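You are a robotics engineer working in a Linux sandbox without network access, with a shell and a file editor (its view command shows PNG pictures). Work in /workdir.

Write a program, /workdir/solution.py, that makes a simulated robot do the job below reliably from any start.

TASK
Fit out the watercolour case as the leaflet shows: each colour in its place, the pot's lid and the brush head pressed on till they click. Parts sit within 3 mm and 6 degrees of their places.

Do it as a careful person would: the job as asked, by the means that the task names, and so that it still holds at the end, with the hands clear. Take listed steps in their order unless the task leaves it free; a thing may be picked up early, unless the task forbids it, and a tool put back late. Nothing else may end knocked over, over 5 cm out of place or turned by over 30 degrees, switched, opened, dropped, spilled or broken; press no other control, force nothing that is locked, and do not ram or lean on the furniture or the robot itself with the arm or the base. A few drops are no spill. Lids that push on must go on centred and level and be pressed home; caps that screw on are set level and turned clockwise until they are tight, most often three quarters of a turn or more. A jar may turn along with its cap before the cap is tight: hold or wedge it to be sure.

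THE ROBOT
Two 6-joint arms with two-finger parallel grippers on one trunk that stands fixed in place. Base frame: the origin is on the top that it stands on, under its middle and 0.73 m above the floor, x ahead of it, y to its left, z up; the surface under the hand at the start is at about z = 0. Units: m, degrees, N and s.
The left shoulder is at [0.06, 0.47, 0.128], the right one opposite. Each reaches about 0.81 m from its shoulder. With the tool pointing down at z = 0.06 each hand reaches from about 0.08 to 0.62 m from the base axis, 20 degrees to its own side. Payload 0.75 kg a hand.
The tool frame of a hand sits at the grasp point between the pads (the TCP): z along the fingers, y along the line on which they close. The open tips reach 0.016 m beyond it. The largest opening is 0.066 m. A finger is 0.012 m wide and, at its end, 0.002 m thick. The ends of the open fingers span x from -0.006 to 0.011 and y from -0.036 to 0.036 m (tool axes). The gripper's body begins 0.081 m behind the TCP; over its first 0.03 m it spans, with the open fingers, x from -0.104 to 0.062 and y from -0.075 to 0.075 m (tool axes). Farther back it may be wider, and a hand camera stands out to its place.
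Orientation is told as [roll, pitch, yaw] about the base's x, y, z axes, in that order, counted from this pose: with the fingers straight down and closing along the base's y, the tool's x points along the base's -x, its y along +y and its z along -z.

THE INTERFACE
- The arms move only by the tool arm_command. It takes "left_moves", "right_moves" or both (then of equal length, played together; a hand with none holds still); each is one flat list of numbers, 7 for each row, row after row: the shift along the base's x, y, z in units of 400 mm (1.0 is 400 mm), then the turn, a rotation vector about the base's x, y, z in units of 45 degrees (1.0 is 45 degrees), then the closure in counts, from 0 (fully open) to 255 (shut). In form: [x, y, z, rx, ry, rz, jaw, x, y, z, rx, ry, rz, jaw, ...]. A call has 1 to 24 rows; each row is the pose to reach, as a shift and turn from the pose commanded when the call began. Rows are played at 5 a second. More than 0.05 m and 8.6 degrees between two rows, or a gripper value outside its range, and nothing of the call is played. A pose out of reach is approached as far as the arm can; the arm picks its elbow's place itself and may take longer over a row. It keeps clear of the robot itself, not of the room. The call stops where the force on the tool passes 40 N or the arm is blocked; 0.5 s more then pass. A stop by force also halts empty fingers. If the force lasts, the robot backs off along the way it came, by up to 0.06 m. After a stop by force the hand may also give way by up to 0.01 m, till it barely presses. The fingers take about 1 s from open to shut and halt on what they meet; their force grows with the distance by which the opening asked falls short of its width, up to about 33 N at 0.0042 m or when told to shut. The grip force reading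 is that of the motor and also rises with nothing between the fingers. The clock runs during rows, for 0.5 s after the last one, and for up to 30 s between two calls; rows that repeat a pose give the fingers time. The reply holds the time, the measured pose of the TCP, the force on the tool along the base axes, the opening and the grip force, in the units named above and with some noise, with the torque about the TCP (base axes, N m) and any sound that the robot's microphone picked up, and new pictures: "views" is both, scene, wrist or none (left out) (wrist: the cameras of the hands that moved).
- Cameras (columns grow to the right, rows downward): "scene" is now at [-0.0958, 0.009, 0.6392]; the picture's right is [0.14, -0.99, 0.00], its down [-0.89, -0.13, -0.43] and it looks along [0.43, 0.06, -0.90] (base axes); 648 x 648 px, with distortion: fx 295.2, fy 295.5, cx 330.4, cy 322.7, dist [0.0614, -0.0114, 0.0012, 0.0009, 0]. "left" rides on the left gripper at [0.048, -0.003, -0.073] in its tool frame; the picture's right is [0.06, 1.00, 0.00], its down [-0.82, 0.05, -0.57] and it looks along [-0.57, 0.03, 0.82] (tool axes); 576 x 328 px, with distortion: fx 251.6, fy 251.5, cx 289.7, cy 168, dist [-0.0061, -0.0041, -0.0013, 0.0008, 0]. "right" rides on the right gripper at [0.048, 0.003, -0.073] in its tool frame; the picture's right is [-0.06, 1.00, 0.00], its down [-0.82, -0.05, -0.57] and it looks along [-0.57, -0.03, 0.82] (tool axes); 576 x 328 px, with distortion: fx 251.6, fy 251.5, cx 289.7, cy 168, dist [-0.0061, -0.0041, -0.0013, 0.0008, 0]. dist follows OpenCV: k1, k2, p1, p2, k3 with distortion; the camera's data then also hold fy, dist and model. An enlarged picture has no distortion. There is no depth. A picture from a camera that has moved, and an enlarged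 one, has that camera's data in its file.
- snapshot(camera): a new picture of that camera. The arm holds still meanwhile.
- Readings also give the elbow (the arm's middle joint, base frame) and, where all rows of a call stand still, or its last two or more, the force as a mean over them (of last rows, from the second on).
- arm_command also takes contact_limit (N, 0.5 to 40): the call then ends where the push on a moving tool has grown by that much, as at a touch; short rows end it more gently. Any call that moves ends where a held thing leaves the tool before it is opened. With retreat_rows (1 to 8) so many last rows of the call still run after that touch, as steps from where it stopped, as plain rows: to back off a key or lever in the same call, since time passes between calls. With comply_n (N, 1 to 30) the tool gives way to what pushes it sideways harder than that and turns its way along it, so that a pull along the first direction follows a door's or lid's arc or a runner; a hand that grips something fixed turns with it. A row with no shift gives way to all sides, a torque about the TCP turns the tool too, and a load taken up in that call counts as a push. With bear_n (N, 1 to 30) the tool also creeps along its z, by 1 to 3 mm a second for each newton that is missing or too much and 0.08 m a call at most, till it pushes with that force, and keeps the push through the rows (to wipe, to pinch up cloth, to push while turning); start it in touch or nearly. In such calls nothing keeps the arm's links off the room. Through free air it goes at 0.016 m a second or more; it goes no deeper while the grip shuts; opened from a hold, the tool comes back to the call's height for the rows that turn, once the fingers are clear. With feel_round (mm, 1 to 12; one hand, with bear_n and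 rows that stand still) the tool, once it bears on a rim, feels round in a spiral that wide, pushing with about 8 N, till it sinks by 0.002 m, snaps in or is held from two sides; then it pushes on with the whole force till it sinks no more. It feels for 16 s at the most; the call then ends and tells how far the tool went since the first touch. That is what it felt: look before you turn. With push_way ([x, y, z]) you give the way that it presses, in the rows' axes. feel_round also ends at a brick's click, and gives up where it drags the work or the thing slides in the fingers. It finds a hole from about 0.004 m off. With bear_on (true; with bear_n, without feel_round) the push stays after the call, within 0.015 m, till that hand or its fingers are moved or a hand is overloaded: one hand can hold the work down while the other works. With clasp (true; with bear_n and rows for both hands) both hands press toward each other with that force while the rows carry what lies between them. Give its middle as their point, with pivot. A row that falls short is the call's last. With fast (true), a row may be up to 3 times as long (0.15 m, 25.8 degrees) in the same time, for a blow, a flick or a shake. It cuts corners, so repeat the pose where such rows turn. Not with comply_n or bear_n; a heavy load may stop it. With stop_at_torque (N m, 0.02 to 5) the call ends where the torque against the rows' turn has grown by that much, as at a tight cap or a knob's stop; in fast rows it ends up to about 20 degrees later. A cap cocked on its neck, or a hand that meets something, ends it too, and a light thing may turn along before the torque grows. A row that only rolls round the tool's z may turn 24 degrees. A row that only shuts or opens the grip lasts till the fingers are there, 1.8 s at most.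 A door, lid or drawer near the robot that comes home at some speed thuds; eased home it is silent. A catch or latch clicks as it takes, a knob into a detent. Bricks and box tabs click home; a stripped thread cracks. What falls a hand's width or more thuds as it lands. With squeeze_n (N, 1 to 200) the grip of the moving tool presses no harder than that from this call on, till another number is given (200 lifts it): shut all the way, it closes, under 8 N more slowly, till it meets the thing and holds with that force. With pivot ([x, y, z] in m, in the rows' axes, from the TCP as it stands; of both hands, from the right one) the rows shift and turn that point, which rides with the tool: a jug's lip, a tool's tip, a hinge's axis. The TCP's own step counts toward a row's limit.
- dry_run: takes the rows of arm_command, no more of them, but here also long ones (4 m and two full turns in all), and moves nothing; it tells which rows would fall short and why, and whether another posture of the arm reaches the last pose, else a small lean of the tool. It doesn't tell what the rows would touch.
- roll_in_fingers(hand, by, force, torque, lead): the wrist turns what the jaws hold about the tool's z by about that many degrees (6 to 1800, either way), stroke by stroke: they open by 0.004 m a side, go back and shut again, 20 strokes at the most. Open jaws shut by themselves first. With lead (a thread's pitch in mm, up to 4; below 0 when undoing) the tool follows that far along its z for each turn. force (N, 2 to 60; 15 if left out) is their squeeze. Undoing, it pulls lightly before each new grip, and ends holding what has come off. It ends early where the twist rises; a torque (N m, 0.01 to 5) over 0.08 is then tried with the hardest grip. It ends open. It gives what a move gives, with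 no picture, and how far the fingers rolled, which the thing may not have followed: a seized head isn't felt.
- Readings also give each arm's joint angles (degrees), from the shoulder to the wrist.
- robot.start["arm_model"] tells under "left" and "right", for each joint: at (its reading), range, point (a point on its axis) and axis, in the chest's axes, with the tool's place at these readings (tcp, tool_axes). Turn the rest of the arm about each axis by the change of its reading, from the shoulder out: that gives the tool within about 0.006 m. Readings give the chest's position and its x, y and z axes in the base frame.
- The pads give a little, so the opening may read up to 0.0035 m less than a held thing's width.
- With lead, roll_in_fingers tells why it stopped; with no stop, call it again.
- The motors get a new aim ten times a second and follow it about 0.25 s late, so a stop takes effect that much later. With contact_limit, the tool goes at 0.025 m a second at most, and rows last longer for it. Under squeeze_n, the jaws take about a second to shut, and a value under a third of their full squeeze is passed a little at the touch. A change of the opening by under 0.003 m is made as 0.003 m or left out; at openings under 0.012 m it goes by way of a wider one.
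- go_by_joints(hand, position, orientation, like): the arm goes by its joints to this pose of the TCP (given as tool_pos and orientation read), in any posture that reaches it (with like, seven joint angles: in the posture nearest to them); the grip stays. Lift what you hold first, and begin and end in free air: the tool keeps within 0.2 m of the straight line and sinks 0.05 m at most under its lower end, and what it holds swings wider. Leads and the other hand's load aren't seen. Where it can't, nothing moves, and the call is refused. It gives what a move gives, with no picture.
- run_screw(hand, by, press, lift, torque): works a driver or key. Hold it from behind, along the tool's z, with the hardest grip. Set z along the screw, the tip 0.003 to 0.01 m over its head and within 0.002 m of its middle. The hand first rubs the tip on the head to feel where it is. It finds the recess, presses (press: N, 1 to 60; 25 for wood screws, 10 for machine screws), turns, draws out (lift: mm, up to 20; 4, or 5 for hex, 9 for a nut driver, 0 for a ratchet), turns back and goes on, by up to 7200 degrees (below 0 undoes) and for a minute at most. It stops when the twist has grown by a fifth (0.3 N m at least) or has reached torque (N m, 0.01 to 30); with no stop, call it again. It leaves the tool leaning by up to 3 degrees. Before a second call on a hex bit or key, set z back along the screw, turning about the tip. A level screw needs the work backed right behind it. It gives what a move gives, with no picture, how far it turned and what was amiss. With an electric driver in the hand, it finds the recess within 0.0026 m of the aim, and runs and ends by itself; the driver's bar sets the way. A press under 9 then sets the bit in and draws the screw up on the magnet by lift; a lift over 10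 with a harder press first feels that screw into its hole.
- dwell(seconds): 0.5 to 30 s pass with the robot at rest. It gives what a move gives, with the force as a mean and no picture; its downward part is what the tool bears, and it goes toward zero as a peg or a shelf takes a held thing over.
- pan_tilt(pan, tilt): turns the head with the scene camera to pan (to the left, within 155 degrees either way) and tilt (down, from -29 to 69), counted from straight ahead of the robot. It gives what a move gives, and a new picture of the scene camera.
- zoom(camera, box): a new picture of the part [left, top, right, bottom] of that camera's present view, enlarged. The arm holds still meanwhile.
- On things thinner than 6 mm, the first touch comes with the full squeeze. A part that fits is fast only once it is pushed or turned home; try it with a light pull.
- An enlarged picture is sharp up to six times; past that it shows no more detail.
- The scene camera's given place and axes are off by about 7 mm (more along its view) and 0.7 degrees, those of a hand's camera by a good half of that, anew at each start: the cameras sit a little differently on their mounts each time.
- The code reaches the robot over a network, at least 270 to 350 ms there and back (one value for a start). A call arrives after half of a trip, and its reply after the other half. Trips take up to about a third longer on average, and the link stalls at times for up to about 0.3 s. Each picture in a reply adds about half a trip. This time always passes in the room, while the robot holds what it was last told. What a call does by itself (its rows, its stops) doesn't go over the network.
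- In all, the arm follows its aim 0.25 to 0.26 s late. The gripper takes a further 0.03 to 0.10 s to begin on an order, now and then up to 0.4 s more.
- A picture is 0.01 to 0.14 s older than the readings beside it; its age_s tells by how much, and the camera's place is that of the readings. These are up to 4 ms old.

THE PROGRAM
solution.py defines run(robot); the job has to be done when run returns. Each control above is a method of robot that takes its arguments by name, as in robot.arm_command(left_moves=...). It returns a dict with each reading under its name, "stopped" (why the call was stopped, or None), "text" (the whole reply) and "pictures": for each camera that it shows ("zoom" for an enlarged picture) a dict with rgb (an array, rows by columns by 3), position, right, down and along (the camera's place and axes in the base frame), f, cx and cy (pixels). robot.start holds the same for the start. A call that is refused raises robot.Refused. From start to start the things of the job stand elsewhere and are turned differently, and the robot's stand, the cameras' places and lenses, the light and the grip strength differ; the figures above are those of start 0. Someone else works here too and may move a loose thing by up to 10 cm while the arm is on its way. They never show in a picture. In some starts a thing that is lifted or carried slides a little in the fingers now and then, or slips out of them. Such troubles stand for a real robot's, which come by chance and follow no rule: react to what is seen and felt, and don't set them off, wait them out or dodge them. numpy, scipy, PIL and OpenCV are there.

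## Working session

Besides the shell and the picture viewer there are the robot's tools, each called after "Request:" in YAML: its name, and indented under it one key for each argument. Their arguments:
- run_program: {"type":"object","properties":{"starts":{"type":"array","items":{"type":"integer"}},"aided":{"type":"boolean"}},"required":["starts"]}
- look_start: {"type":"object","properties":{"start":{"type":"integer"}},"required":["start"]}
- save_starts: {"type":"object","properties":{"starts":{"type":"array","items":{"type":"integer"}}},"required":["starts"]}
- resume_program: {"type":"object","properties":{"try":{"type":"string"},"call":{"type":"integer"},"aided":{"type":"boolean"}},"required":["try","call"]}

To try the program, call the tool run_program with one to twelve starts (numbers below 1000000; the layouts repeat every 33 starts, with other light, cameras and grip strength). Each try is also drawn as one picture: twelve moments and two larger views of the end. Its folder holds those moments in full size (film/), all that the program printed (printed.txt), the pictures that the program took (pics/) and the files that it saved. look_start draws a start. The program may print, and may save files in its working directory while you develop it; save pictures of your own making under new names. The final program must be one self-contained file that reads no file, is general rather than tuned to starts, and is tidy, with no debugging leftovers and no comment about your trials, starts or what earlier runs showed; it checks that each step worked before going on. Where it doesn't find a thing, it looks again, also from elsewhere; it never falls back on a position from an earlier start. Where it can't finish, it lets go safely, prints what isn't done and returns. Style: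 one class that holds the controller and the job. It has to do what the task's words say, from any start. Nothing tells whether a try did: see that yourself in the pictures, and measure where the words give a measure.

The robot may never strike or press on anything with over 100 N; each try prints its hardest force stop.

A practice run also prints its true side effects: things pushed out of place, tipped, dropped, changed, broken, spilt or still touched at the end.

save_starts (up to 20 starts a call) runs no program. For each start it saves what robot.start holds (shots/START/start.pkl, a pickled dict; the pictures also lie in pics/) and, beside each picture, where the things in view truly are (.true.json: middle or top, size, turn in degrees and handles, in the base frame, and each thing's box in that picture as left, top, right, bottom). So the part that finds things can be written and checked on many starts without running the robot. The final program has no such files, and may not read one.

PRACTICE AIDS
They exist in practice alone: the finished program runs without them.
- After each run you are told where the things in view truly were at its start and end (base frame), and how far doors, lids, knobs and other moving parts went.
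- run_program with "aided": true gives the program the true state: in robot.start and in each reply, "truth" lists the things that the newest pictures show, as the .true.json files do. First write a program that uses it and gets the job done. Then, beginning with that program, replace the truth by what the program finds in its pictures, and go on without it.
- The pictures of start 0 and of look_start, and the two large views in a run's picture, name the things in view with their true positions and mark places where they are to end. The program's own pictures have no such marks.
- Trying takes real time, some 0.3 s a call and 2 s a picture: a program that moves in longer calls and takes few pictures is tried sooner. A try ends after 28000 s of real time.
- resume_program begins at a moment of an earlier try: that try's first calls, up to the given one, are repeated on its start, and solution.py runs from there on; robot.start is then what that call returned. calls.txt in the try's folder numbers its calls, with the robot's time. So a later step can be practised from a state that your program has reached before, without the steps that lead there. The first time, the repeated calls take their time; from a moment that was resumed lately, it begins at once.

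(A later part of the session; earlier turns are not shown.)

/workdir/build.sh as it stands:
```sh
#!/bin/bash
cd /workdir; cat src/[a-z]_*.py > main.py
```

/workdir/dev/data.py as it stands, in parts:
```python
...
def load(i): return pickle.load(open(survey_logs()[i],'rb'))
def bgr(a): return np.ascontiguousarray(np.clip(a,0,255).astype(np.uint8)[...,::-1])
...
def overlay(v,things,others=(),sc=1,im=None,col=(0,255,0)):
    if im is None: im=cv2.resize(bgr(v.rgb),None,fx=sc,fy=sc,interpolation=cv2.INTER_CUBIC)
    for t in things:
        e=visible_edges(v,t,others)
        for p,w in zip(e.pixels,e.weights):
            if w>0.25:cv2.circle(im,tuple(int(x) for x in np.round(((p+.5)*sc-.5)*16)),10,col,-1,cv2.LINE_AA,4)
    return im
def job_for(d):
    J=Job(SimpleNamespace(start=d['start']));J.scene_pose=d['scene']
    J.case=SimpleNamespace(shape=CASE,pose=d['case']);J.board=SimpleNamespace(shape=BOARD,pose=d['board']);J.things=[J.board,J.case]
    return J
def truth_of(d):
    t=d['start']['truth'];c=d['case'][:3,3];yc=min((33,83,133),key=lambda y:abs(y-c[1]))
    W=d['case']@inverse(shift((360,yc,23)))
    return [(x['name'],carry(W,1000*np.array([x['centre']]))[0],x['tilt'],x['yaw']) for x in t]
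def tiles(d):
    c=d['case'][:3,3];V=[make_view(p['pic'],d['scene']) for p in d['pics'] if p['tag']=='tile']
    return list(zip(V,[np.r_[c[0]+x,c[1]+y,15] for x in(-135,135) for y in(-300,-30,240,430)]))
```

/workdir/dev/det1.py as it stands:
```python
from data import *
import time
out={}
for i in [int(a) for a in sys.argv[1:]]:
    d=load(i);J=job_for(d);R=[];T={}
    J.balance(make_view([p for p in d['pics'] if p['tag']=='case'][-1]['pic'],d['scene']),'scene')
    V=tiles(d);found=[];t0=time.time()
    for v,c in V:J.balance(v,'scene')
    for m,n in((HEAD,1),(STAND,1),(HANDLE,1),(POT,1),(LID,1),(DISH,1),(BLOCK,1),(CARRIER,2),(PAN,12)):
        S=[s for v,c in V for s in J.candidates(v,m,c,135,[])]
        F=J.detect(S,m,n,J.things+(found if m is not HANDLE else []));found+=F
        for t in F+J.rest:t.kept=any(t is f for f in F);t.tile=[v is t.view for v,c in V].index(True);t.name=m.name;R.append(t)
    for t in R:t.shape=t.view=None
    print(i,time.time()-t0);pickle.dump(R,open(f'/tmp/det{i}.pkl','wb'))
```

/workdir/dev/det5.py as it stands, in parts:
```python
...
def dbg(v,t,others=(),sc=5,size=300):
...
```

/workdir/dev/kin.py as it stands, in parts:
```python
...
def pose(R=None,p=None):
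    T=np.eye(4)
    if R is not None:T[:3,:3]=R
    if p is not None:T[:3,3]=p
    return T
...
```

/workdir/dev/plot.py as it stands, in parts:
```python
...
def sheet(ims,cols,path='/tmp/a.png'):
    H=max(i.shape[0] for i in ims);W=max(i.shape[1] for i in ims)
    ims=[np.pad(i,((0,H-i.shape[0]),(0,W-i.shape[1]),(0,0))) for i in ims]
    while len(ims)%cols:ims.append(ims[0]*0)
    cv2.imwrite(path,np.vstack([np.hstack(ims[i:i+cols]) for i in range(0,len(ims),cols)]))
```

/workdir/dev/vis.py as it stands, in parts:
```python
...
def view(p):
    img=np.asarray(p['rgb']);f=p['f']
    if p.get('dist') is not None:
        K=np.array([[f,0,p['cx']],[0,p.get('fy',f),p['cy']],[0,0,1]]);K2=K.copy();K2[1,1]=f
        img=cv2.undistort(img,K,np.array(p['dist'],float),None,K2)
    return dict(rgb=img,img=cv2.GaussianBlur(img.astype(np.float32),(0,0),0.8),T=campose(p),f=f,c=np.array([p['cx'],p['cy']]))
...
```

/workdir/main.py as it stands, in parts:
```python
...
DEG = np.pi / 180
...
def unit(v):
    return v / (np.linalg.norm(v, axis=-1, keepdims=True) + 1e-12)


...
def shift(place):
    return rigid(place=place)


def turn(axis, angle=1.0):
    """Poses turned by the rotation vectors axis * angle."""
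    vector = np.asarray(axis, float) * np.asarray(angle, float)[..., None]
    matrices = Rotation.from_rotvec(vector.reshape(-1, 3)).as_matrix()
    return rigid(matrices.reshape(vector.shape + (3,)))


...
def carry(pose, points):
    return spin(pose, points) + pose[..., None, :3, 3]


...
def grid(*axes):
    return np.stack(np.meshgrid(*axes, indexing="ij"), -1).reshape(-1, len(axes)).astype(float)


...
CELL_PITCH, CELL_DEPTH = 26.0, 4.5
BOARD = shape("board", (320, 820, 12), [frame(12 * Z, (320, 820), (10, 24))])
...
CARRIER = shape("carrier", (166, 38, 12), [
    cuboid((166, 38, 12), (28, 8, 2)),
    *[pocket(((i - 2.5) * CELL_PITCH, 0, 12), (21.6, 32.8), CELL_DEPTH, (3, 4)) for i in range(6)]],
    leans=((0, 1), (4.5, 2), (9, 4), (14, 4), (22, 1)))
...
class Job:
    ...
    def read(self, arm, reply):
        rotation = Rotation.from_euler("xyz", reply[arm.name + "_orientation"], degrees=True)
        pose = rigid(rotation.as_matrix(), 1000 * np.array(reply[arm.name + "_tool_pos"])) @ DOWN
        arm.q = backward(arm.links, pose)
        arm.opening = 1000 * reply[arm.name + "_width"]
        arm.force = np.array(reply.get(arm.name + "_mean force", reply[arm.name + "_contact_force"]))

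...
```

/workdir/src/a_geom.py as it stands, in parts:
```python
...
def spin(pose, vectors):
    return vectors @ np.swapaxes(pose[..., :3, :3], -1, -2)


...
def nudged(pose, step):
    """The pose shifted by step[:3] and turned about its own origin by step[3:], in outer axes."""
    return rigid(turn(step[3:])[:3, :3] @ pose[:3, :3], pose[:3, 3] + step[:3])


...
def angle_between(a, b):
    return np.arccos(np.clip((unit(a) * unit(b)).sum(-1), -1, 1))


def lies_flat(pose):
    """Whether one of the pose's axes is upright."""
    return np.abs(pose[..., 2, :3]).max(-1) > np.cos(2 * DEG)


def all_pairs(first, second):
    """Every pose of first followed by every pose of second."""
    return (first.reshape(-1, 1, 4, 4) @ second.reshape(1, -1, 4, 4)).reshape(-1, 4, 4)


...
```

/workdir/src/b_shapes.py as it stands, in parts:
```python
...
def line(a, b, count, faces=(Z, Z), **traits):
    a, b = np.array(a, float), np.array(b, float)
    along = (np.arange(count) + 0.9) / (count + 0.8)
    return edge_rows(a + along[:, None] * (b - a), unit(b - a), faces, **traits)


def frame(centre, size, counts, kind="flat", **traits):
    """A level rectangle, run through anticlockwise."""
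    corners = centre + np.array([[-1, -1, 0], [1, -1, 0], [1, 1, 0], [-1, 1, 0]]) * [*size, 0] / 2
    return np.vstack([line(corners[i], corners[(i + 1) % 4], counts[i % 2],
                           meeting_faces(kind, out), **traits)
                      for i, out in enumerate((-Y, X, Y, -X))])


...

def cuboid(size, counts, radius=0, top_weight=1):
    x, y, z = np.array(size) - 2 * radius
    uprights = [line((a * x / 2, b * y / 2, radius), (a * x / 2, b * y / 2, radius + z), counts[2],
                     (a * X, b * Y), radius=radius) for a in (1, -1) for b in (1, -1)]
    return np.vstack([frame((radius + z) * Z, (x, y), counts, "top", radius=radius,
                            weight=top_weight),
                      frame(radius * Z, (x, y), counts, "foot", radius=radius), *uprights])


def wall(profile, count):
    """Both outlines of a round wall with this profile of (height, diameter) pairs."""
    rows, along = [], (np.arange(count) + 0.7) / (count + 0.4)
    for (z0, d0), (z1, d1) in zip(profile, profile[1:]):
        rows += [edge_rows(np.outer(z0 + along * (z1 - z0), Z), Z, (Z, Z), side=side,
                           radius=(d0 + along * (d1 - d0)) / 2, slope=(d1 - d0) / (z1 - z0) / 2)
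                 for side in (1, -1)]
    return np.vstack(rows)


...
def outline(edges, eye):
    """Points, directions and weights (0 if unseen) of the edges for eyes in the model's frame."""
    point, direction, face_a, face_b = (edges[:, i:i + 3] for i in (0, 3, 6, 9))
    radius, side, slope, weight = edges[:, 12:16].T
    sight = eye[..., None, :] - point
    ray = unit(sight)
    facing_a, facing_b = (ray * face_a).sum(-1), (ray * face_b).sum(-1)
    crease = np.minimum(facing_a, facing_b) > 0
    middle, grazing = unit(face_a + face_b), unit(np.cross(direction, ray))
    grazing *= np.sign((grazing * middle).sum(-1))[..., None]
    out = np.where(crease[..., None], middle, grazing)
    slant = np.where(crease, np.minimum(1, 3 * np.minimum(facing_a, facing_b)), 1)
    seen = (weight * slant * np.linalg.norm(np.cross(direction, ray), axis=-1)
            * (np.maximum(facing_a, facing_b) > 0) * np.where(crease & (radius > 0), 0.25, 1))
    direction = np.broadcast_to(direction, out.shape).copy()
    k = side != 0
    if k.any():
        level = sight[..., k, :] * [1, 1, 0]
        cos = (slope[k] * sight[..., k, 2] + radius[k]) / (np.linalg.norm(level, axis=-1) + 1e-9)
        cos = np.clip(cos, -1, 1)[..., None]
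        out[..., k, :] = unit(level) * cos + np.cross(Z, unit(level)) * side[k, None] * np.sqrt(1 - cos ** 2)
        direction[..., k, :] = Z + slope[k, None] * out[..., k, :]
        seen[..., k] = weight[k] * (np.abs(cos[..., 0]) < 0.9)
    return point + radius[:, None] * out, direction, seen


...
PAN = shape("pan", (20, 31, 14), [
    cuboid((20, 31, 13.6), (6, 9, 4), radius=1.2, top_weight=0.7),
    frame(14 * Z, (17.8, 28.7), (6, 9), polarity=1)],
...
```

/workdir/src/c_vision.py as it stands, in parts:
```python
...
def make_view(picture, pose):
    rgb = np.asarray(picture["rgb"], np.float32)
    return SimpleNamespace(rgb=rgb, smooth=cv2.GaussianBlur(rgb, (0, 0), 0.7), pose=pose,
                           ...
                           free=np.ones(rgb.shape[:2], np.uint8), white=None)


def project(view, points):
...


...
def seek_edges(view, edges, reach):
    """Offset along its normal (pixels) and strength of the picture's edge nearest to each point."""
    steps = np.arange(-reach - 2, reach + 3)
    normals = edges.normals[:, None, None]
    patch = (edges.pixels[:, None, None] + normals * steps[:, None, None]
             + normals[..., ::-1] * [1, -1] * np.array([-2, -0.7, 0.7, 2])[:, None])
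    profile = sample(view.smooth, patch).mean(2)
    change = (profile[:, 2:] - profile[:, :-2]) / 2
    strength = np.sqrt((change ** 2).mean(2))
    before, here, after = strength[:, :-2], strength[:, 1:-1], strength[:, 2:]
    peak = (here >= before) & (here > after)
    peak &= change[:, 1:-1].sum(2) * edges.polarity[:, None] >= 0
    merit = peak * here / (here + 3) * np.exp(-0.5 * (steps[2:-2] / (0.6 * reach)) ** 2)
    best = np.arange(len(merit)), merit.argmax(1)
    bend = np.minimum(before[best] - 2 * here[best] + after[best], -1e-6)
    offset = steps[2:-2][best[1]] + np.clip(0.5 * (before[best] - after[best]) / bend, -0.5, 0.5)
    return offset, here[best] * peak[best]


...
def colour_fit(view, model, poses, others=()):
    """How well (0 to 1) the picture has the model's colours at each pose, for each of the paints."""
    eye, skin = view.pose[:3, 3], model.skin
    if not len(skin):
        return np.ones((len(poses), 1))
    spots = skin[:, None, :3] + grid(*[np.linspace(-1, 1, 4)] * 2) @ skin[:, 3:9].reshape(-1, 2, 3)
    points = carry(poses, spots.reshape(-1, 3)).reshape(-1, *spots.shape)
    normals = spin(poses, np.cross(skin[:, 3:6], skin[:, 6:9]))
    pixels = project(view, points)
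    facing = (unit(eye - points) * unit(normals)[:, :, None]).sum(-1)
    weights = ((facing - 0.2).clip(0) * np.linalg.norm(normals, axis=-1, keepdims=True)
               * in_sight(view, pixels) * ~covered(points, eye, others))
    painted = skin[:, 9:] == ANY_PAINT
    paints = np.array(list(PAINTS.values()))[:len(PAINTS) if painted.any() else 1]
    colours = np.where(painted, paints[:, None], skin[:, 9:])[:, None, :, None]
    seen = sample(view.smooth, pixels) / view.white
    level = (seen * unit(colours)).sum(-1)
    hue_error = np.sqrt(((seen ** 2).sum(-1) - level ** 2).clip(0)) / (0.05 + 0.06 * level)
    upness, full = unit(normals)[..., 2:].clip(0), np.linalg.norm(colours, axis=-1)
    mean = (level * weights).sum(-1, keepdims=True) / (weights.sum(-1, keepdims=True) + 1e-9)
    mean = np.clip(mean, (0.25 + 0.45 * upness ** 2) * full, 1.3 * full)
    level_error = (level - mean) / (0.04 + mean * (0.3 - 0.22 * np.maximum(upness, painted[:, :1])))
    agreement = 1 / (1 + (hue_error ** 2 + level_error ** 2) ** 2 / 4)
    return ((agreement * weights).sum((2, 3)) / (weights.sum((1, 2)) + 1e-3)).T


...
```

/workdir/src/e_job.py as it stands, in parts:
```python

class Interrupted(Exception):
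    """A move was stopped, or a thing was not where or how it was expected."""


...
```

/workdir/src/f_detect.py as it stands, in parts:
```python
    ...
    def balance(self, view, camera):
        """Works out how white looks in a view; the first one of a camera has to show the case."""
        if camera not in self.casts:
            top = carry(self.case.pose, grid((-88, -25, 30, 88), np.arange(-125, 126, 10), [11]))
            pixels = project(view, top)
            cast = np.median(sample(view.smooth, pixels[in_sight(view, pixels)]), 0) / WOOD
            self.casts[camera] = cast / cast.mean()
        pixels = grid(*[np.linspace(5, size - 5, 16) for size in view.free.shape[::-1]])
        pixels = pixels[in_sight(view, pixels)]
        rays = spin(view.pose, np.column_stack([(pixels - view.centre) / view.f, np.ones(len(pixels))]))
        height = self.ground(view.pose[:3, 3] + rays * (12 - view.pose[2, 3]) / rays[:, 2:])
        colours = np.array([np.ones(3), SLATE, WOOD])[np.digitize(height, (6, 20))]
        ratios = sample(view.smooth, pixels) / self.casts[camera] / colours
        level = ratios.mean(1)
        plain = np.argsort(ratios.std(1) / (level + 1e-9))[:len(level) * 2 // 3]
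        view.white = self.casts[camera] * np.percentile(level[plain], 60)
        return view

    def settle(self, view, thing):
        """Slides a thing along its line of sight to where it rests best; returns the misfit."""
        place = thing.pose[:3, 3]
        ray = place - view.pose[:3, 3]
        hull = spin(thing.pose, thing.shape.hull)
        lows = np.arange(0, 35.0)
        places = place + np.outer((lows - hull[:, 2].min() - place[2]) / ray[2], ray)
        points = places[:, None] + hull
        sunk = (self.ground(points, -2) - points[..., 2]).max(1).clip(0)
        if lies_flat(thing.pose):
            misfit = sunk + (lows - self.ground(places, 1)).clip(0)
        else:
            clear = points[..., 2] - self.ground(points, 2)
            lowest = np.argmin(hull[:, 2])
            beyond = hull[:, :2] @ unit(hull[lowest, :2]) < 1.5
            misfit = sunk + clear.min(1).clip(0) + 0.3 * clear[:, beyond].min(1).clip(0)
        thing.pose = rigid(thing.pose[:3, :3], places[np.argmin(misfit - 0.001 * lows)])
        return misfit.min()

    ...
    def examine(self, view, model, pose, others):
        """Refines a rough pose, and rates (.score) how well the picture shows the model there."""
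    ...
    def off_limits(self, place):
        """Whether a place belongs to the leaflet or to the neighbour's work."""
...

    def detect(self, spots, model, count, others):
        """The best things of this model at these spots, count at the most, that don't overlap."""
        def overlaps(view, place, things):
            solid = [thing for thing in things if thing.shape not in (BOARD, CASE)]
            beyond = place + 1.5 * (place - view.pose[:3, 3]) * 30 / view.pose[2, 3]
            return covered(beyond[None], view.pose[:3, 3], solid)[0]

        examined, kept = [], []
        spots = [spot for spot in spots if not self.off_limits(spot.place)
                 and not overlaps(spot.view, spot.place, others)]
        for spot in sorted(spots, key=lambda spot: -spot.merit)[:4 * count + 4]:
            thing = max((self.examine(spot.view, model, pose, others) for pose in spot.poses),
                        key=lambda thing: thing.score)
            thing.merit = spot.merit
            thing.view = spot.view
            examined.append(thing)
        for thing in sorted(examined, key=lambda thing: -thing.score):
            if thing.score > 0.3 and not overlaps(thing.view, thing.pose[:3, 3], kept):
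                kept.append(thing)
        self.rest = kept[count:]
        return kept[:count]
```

View /tmp/a.png

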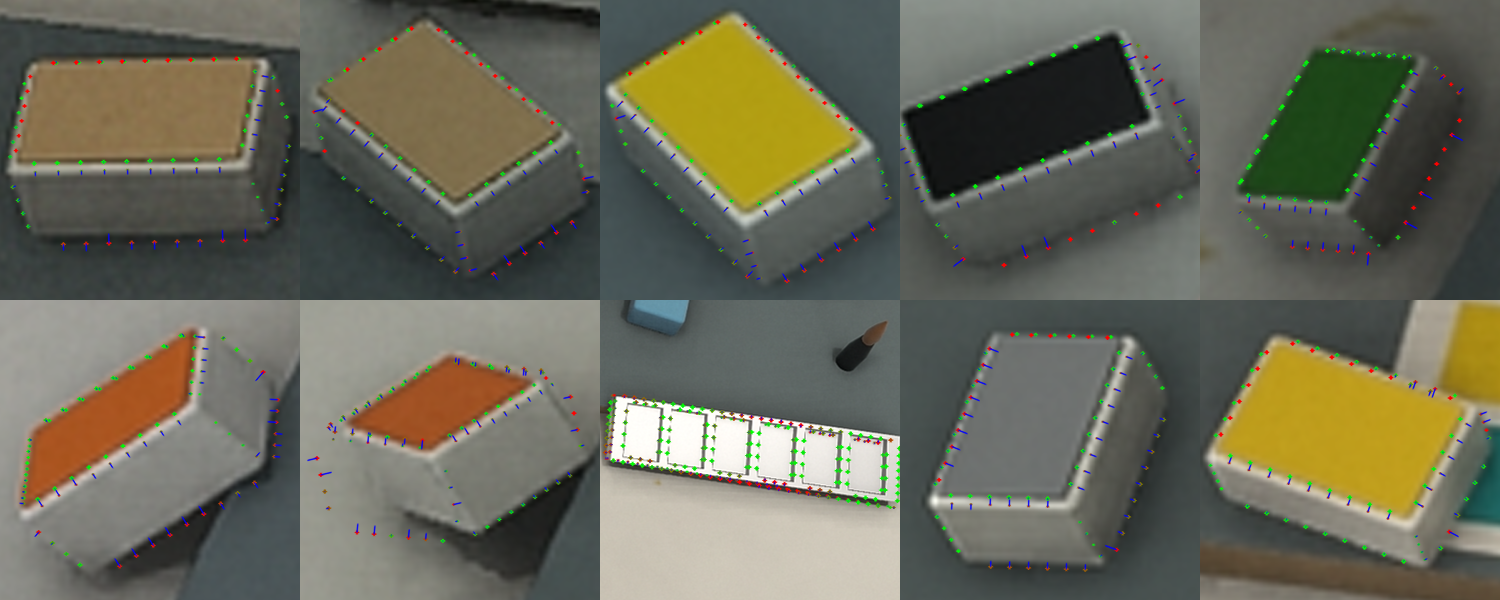

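```bash
cd /workdir && python3 - <<'E'
s=open('src/b_shapes.py').read()
old=s[s.index('def cuboid'):s.index('def wall')]
new='''def cuboid(size, counts, radius=0, foot=0):
    """The edges of a box, rounded by radius; at the foot, shade hides that much more of it."""
    x, y, z = np.array(size) - 2 * radius
    uprights = [line((a * x / 2, b * y / 2, radius), (a * x / 2, b * y / 2, radius + z), counts[2],
                     (a * X, b * Y), radius=radius) for a in (1, -1) for b in (1, -1)]
    return np.vstack([frame((radius + z) * Z, (x, y), counts, "top", radius=radius),
                      frame((radius + foot) * Z, (x, y), counts, "foot", radius=radius), *uprights])


'''
s=s.replace(old,new)
s=s.replace("radius=1.2, top_weight=0.7)","radius=1.2, foot=0.8)")
s=s.replace("np.where(crease & (radius > 0), 0.25, 1)","np.where(crease & (radius > 0), 0.2, 1)")
open('src/b_shapes.py','w').write(s)
s=open('src/c_vision.py').read()
s=s.replace('''    peak &= change[:, 1:-1].sum(2) * edges.polarity[:, None] >= 0
    merit = peak * here / (here + 3) * np.exp(-0.5 * (steps[2:-2] / (0.6 * reach)) ** 2)
''','''    merit = peak * here / (here + 3) * np.exp(-0.5 * (steps[2:-2] / (0.6 * reach)) ** 2)
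    merit *= np.where(change[:, 1:-1].sum(2) * edges.polarity[:, None] < 0, 0.3, 1)
''')
s=s.replace("1.3 * full","1.4 * full")
open('src/c_vision.py','w').write(s)
s=open('src/f_detect.py').read()
s=s.replace('''            lowest = np.argmin(hull[:, 2])
            beyond = hull[:, :2] @ unit(hull[lowest, :2]) < 1.5
            misfit = sunk + clear.min(1).clip(0) + 0.3 * clear[:, beyond].min(1).clip(0)
''','''            raised = hull[:, 2] > hull[:, 2].min() + 8
            misfit = sunk + clear.min(1).clip(0) + 0.6 * clear[:, raised].min(1).clip(0)
''')
s=s.replace("np.percentile(level[plain], 60)","np.percentile(level[plain], 70)")
open('src/f_detect.py','w').write(s)
E
./build.sh; cd dev
export OMP_NUM_THREADS=1 OPENBLAS_NUM_THREADS=1; (python3 det1.py 1 2 3 4 5 6 & python3 det1.py 7 8 9 10 11 33; wait)|tail -2; python3 det2.py
```

```text
5 33.76478052139282
6 35.98723554611206
1 [('pot', [0.72, 0.42]), ('lid', [0.84]), ('handle', [0.59]), ('head', [0.89, 0.37]), ('stand', [0.54])]
2 orange paint pan True s0.73 m0.74 c1.00 mis0.0 [-2.73 -1.6   3.36] 43 43 
2 red paint pan True s0.70 m0.70 c0.99 mis0.0 [-3.31 -1.78  4.49] 46 46 
2 black paint pan MISSING 0
2 [('pot', [0.78]), ('lid', [0.68]), ('handle', [0.62]), ('head', [0.95]), ('stand', [0.51])]
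3 [('pot', [0.67, 0.51]), ('lid', [0.73]), ('handle', [0.65]), ('head', [0.94, 0.32]), ('stand', [0.51])]
4 orange paint pan True s0.59 m0.66 c0.89 mis0.0 [-1.61  0.68  2.02] 25 25 orange
4 [('pot', [0.66, 0.41]), ('lid', [0.59]), ('handle', [0.6]), ('head', [0.95, 0.38]), ('stand', [0.48])]
5 yellow paint pan True s0.74 m0.76 c0.97 mis0.0 [-0.72 -0.8   2.03] 36 35 beige
5 purple paint pan True s0.68 m0.74 c0.92 mis0.0 [-0.98 -0.79  2.12] 26 26 purple
5 [('pot', [0.86, 0.42]), ('lid', [0.81]), ('handle', [0.6]), ('head', [0.9, 0.37]), ('stand', [0.56])]
6 green paint pan False s0.41 m0.65 c0.90 mis5.6 [-0.31 -0.57  0.89] 0 3 green
6 [('pot', [0.82, 0.4]), ('lid', [0.82]), ('handle', [0.62]), ('head', [0.9, 0.36]), ('stand', [0.55])]
7 blotting block True s0.45 m0.50 c1.00 mis1.8 [1.03 2.33 2.53] 16 23 
7 [('pot', [0.84, 0.38]), ('lid', [0.87]), ('handle', [0.6]), ('head', [0.94, 0.35]), ('stand', [0.51])]
8 green paint pan MISSING 0
8 [('pot', [0.75, 0.39]), ('lid', [0.74]), ('handle', [0.49]), ('head', [0.91, 0.33]), ('stand', [0.51])]
9 orange paint pan True s0.69 m0.70 c0.99 mis0.0 [-1.63 -1.07  2.82] 39 38 
9 black paint pan True s0.61 m0.65 c0.94 mis0.0 [ -7.59 -11.6    9.07] 90 45 
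9 [('pot', [0.86, 0.56]), ('lid', [0.8]), ('handle', [0.56]), ('head', [0.95, 0.32]), ('stand', [0.51])]
10 blue paint pan MISSING 0
10 [('pot', [0.86, 0.42]), ('lid', [0.79]), ('handle', [0.62]), ('head', [0.93, 0.34]), ('stand', [0.56])]
11 teal paint pan False s0.53 m0.73 c0.95 mis5.6 [-1.48  0.76  1.56] 0 6 teal
11 [('pot', [0.68, 0.4]), ('lid', [0.75]), ('handle', [0.59]), ('head', [0.88, 0.33]), ('stand', [0.51])]
33 pan carrier MISSING 21
33 [('pot', [0.64, 0.49]), ('lid', [0.86]), ('handle', [0.6]), ('head', [0.94, 0.35]), ('stand', [0.51])]
carrier [0.68 0.61] [0.78 0.77 0.21 0.4  0.14] [0.05 0.06 0.25 0.2  0.23]
[(0.67, 33.0, -174.0, -329.0), (0.56, 3.0, -141.0, 36.0), (0.54, 11.0, -141.0, 37.0), (0.54, 4.0, -141.0, 36.0), (0.53, 10.0, -141.0, 34.0), (0.53, 5.0, -141.0, 34.0), (0.51, 9.0, -141.0, 37.0), (0.51, 8.0, -141.0, 35.0)]
pan [0.41 0.48] [ 0.75  0.67 -0.25  0.56  0.03] [0.07 0.09 0.76 1.11 0.98]
[(0.6, 5.0, -67.0, -414.0), (0.6, 1.0, 166.0, -52.0), (0.59, 9.0, 167.0, -92.0), (0.59, 7.0, 168.0, -91.0), (0.59, 5.0, 168.0, 133.0), (0.59, 5.0, -145.0, -414.0), (0.58, 11.0, -153.0, -2.0), (0.58, 7.0, 167.0, -64.0)]
dish [0.72 0.76] [0.78 0.87 0.32 0.44 0.02] [0.04 0.06 0.09 0.27 0.01]
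[(0.52, 4.0, 169.0, -344.0), (0.45, 4.0, 181.0, -321.0), (0.4, 9.0, 76.0, -231.0), (0.4, 9.0, -22.0, -200.0), (0.39, 4.0, 202.0, -276.0), (0.37, 33.0, 157.0, -179.0), (0.37, 33.0, -181.0, -300.0), (0.37, 3.0, 172.0, -300.0)]
block [0.45 0.52] [0.79 0.72 0.33 0.7  0.04] [0.11 0.09 0.36 0.55 0.82]
[(0.4, 33.0, 105.0, -95.0), (0.4, 4.0, 106.0, 69.0), (0.38, 33.0, -115.0, 42.0), (0.38, 8.0, -116.0, 40.0), (0.38, 7.0, -116.0, 42.0), (0.38, 4.0, -115.0, 43.0), (0.37, 3.0, -115.0, 43.0), (0.37, 2.0, -116.0, 41.0)]
```

```bash
cd /workdir && python3 - <<'E'
s=open('src/a_geom.py').read()
s=s.replace('''def all_pairs(''','''def levelled(pose, axis=None):
    """The pose turned the shortest way till one of its axes, by default the nearest, is upright."""
    if axis is None:
        nearest = np.abs(pose[2, :3]).argmax()
        axis = np.eye(3)[nearest] * np.sign(pose[2, nearest])
    up = spin(pose, axis)
    return nudged(pose, np.r_[0, 0, 0, unit(np.cross(up, Z) + 1e-9 * X) * angle_between(up, Z)])


def all_pairs(''')
open('src/a_geom.py','w').write(s)
s=open('src/c_vision.py').read()
s=s.replace('''    return ((agreement * weights).sum((2, 3)) / (weights.sum((1, 2)) + 1e-3)).T
''','''    shares = weights / (weights.sum((1, 2), keepdims=True) + 1e-3)
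    telling = 0.78 + 0.22 * (5 * shares[:, painted[:, 0]].sum((1, 2)) + ~painted.any()).clip(0, 1)
    return (telling * (agreement * shares).sum((2, 3))).T
''')
open('src/c_vision.py','w').write(s)
s=open('src/f_detect.py').read()
s=s.replace('''            thing = max((self.examine(spot.view, model, pose, others) for pose in spot.poses),
                        key=lambda thing: thing.score)
''','''            thing = best_of(self.examine(spot.view, model, pose, others) for pose in spot.poses)
            if not lies_flat(thing.pose):
                thing = best_of([thing, self.examine(spot.view, model, levelled(thing.pose), others)])
''')
open('src/f_detect.py','w').write(s)
s=open('src/c_vision.py').read()
s+='''

def best_of(things):
    return max(things, key=lambda thing: thing.score, default=None)
'''
open('src/c_vision.py','w').write(s)
E
./build.sh; cd dev
export OMP_NUM_THREADS=1 OPENBLAS_NUM_THREADS=1; (python3 det1.py 1 2 3 4 5 6 & python3 det1.py 7 8 9 10 11 33; wait)|tail -2; python3 det2.py | grep -v "'pot'"
python3 - <<'E'
from det5 import *
d=load(33);V=tiles(d);R=pickle.load(open('/tmp/det33.pkl','rb'));t=[t for t in R if t.name=='carrier'][1];t.shape=CARRIER
print(t.pose,t.share,truth_of(d)[:2]);cv2.imwrite('/tmp/a.png',dbg(V[t.tile][0],t,sc=1.5,size=700)[230:470])
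E
```

```text
5 34.963863134384155
6 33.41976594924927
2 orange paint pan MISSING 43
2 red paint pan True s0.54 m0.70 c0.78 mis0.0 [-3.31 -1.78  4.49] 46 46 
4 orange paint pan MISSING 25
5 yellow paint pan True s0.61 m0.76 c0.80 mis0.0 [-0.65 -0.72  1.91] 36 35 beige
5 purple paint pan True s0.68 m0.74 c0.92 mis0.0 [-0.98 -0.79  2.12] 26 26 purple
5 blue paint pan False s0.50 m0.66 c0.76 mis0.0 [ 0.95 -0.24  0.01] 90 90 
7 blotting block True s0.45 m0.50 c1.00 mis1.8 [1.03 2.33 2.53] 16 23 
9 orange paint pan True s0.54 m0.69 c0.78 mis0.0 [-2.42 -1.89  3.88] 39 38 
9 black paint pan False s0.46 m0.65 c0.73 mis0.5 [ -6.96 -10.8    8.04] 90 45 
33 pan carrier MISSING 21
33 grey paint pan MISSING 90
carrier [0.68 0.61] [0.78 0.77 0.21 0.4  0.14] [0.05 0.06 0.25 0.2  0.23]
[(0.67, 33.0, -174.0, -329.0), (0.56, 3.0, -141.0, 36.0), (0.54, 11.0, -141.0, 37.0), (0.54, 4.0, -141.0, 36.0), (0.53, 10.0, -141.0, 34.0), (0.53, 5.0, -141.0, 34.0), (0.51, 9.0, -141.0, 37.0), (0.51, 8.0, -141.0, 35.0)]
pan [0.46 0.45] [ 0.76  0.67 -0.25  0.54  0.03] [0.08 0.09 0.69 1.04 0.88]
[(0.59, 9.0, 170.0, 200.0), (0.56, 5.0, 168.0, 134.0), (0.55, 3.0, 171.0, -196.0), (0.53, 8.0, 62.0, -416.0), (0.53, 6.0, 128.0, -414.0), (0.53, 6.0, 8.0, -416.0), (0.53, 6.0, -59.0, -418.0), (0.53, 6.0, -114.0, -418.0)]
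dish [0.72 0.76] [0.78 0.87 0.32 0.44 0.02] [0.04 0.06 0.09 0.27 0.01]
[(0.52, 4.0, 169.0, -344.0), (0.45, 4.0, 181.0, -321.0), (0.4, 9.0, 76.0, -231.0), (0.4, 9.0, -22.0, -200.0), (0.39, 4.0, 202.0, -276.0), (0.37, 33.0, 157.0, -179.0), (0.37, 33.0, -181.0, -300.0), (0.37, 3.0, 172.0, -300.0)]
block [0.45 0.52] [0.79 0.72 0.33 0.7  0.04] [0.11 0.09 0.36 0.55 0.82]
[(0.4, 33.0, 105.0, -95.0), (0.4, 4.0, 106.0, 69.0), (0.38, 33.0, -115.0, 42.0), (0.38, 8.0, -116.0, 40.0), (0.38, 7.0, -116.0, 42.0), (0.38, 4.0, -115.0, 43.0), (0.37, 3.0, -115.0, 43.0), (0.37, 2.0, -116.0, 41.0)]
[[  -0.01    0.93   -0.36  173.01]
 [  -1.     -0.01   -0.   -245.67]
 [  -0.      0.36    0.93   13.05]
 [   0.      0.      0.      1.  ]] 1.0 [('pan carrier', array([499.83, -73.31,  18.01]), 0, -91.0), ('pan carrier', array([ 173.39, -220.56,   13.  ]), 21, -91.0)]
```

View /tmp/a.png

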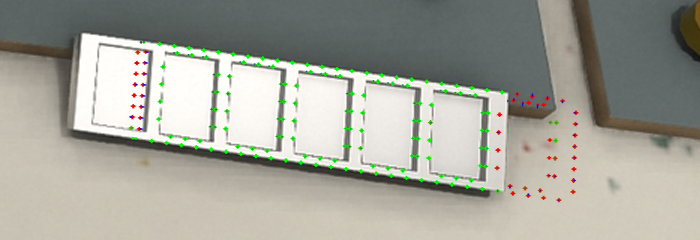

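```bash
cd /workdir && python3 - <<'E'
s=open('src/f_detect.py').read()
old=s[s.index('        examined, kept = [], []'):]
new='''        examined, kept = [], []
        for spot in sorted(spots, key=lambda spot: -spot.merit):
            sure = [thing for thing in examined if thing.score > SURE]
            if len(examined) > 3 * count + 2 or (len(sure) >= count and len(examined) > count + 1):
                break
            if self.off_limits(spot.place) or overlaps(spot.view, spot.place, [*others, *sure]):
                continue
            thing = best_of(self.examine(spot.view, model, pose, others) for pose in spot.poses)
            variants = [] if lies_flat(thing.pose) else [levelled(thing.pose)]
            if model is CARRIER:
                variants += [thing.pose @ shift(way * CELL_PITCH * X) for way in (1, -1)]
            examined.append(best_of([thing] + [self.examine(spot.view, model, pose, others)
                                               for pose in variants]))
            examined[-1].merit = spot.merit
            examined[-1].view = spot.view
        for thing in sorted(examined, key=lambda thing: -thing.score):
            if thing.score > 0.3 and not overlaps(thing.view, thing.pose[:3, 3], kept):
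                kept.append(thing)
        self.rest = kept[count:]
        return kept[:count]
'''
s=s.replace(old,new)
s=s.replace('''        view.white = self.casts[camera] * np.percentile(level[plain], 70)
''','''        view.white = self.casts[camera] * np.percentile(level[plain], 70)
        rim = carry(self.board.pose, grid((-1, 1), (-1, 1), [1])[[0, 1, 3, 2, 0]] * BOARD.half)
        for a, b in zip(rim, rim[1:]):
            points = np.linspace(a, b, 80)
            points = points[(points - view.pose[:3, 3]) @ view.pose[:3, 2] > 40]
            cv2.polylines(view.free, [project(view, points).round().astype(np.int32)], False, 0, 6)
''')
open('src/f_detect.py','w').write(s)
s=open('src/e_job.py').read()
s=s.replace("class Interrupted","SURE = 0.62\n\n\nclass Interrupted")
open('src/e_job.py','w').write(s)
E
./build.sh; cd dev
export OMP_NUM_THREADS=1 OPENBLAS_NUM_THREADS=1; (python3 det1.py 1 2 3 4 5 6 & python3 det1.py 7 8 9 10 11 33; wait)|tail -2; python3 det2.py | grep -v "'pot'"
```

```text
5 25.491559743881226
6 26.090665102005005
2 orange paint pan MISSING 43
2 red paint pan True s0.50 m0.65 c0.77 mis0.0 [-3.07 -2.01  4.32] 46 41 
2 pink paint pan True s0.67 m0.74 c0.98 mis1.8 [-0.69  0.3   2.32] 25 26 pink
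4 orange paint pan MISSING 25
5 yellow paint pan True s0.63 m0.76 c0.83 mis0.0 [-0.76 -0.9   1.89] 36 34 beige
5 blue paint pan True s0.50 m0.59 c0.85 mis0.0 [0.23 0.77 0.02] 90 90 grey
7 brown paint pan True s0.72 m0.75 c0.96 mis0.0 [-0.61 -0.32  2.12] 36 35 brown
7 blotting block True s0.51 m0.56 c1.00 mis1.8 [1.01 2.73 2.5 ] 16 20 
8 blotting block True s0.66 m0.72 c1.00 mis2.0 [-0.28  0.06  2.13] 18 21 
9 orange paint pan True s0.62 m0.75 c0.82 mis0.0 [-2.56 -2.29  3.73] 39 36 orange
9 black paint pan False s0.44 m0.57 c0.78 mis0.0 [0.09 0.77 0.01] 90 90 
33 pan carrier MISSING 0
33 brown paint pan True s0.62 m0.69 c0.90 mis0.0 [-1.89 -1.26  1.74] 33 31 beige
33 grey paint pan MISSING 90
carrier [0.68 0.55] [0.78 0.77 0.21 0.4  0.14] [0.05 0.07 0.27 0.21 0.29]
[(0.65, 33.0, 153.0, -130.0), (0.5, 3.0, -141.0, 36.0), (0.49, 11.0, -141.0, 37.0), (0.49, 10.0, -141.0, 34.0), (0.48, 9.0, -141.0, 37.0), (0.48, 7.0, -141.0, 35.0), (0.48, 5.0, -141.0, 34.0), (0.48, 4.0, -141.0, 36.0)]
pan [0.44 0.45] [ 0.75  0.63 -0.25  0.54  0.02] [0.08 0.1  0.41 0.5  0.62]
[(0.5, 5.0, 168.0, 134.0), (0.49, 33.0, 148.0, -222.0), (0.48, 2.0, 248.0, 273.0), (0.47, 9.0, -84.0, -415.0), (0.45, 6.0, 245.0, 270.0), (0.45, 6.0, 163.0, 243.0), (0.44, 8.0, 167.0, 181.0), (0.43, 8.0, 169.0, 99.0)]
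dish [0.72 0.69] [0.78 0.88 0.32 0.45 0.02] [0.04 0.07 0.1  0.27 0.01]
[(0.45, 4.0, 181.0, -321.0), (0.4, 9.0, -22.0, -200.0), (0.37, 33.0, 151.0, -127.0), (0.35, 3.0, 195.0, -309.0), (0.33, 10.0, 116.0, -237.0), (0.33, 9.0, 236.0, -267.0), (0.32, 33.0, -180.0, -350.0), (0.32, 5.0, 115.0, -263.0)]
block [0.51 0.58] [0.78 0.66 0.33 0.69 0.04] [0.1  0.09 0.39 0.69 0.93]
[(0.4, 33.0, 105.0, -95.0), (0.39, 9.0, -114.0, 43.0), (0.38, 8.0, -116.0, 40.0), (0.38, 7.0, -116.0, 42.0), (0.38, 4.0, -115.0, 43.0), (0.37, 3.0, -115.0, 43.0), (0.37, 2.0, -116.0, 41.0), (0.34, 7.0, -115.0, 79.0)]
```

```bash
cd /workdir/dev && sed -i 's/if len(examined) > 3 \* count + 2 or/if len(examined) > 4 * count + 1 or/' ../src/f_detect.py && ../build.sh && python3 - <<'E'
from data import *
d=load(9);J=job_for(d);print(d['case'][:3,3],d['scene'][:3,3])
P=[p for p in d['pics'] if p['tag']=='case']
v=make_view(P[0]['pic'],d['scene']);V=tiles(d)
def box(v,im,size,pose,sc,col=(0,255,0)):
    C=carry(pose,grid((-1,1),(-1,1),(-1,1))*np.array(size)/2);U=(project(v,C)+.5)*sc-.5
    for a in range(8):
        for b in(1,2,4):
            if not a&b:cv2.line(im,tuple(U[a].round().astype(int)),tuple(U[a|b].round().astype(int)),col,1,cv2.LINE_AA)
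ims=[]
for w,sc in((make_view(P[1]['pic'],d['scene']),1.15),(V[3][0],1.15)):
    im=overlay(w,[],sc=sc)
    box(w,im,(14,430,300),d['case']@shift((197,0,-23))@turn(Y,30*DEG)@shift((0,0,150)),sc)
    box(w,im,(200,200,20),shift((60,470,10)),sc,(0,0,255));box(w,im,(110,110,130),shift((60,470,65)),sc,(0,0,255))
    box(w,im,(210,40,10),d['case']@shift((0,0,-6)),sc);box(w,im,(40,292,10),d['case']@shift((0,0,-6)),sc)
    ims.append(im)
sheet(ims,2)
E
```

```text
[361.35  77.64  23.  ] [-87.39  10.19 644.02]
```

View /tmp/a.png

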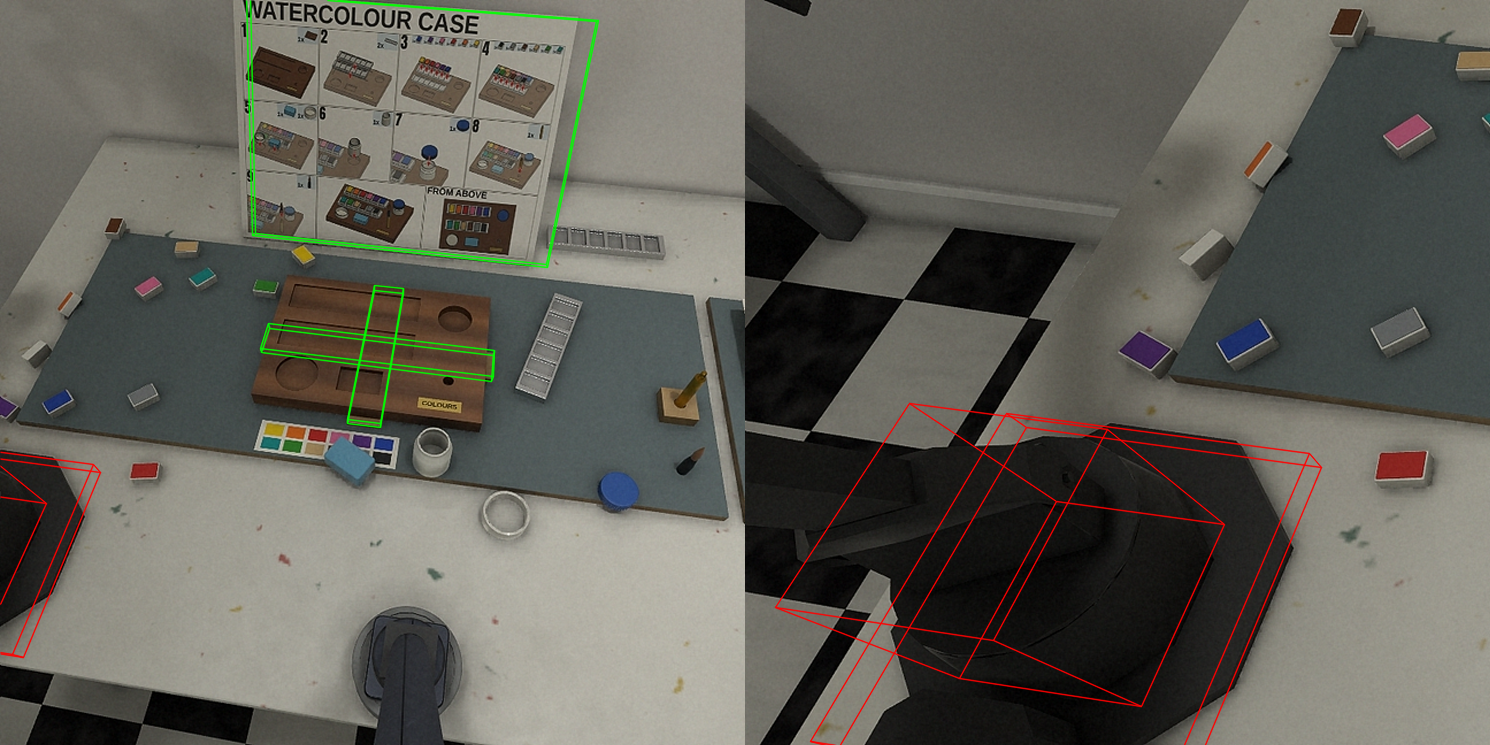

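```bash
cd /workdir/dev && python3 - <<'E'
from data import *
ims=[]
for i in(9,5,1):
    d=load(i);im=bgr(d['start']['pictures']['scene']['rgb'])[150:480,400:648];ims.append(cv2.resize(im,None,fx=1.8,fy=1.8,interpolation=cv2.INTER_CUBIC));print(d['case'][:3,3])
sheet(ims,3)
E
```

```text
[361.35  77.64  23.  ]
[349.96 134.05  23.  ]
[365.93  74.76  23.  ]
```

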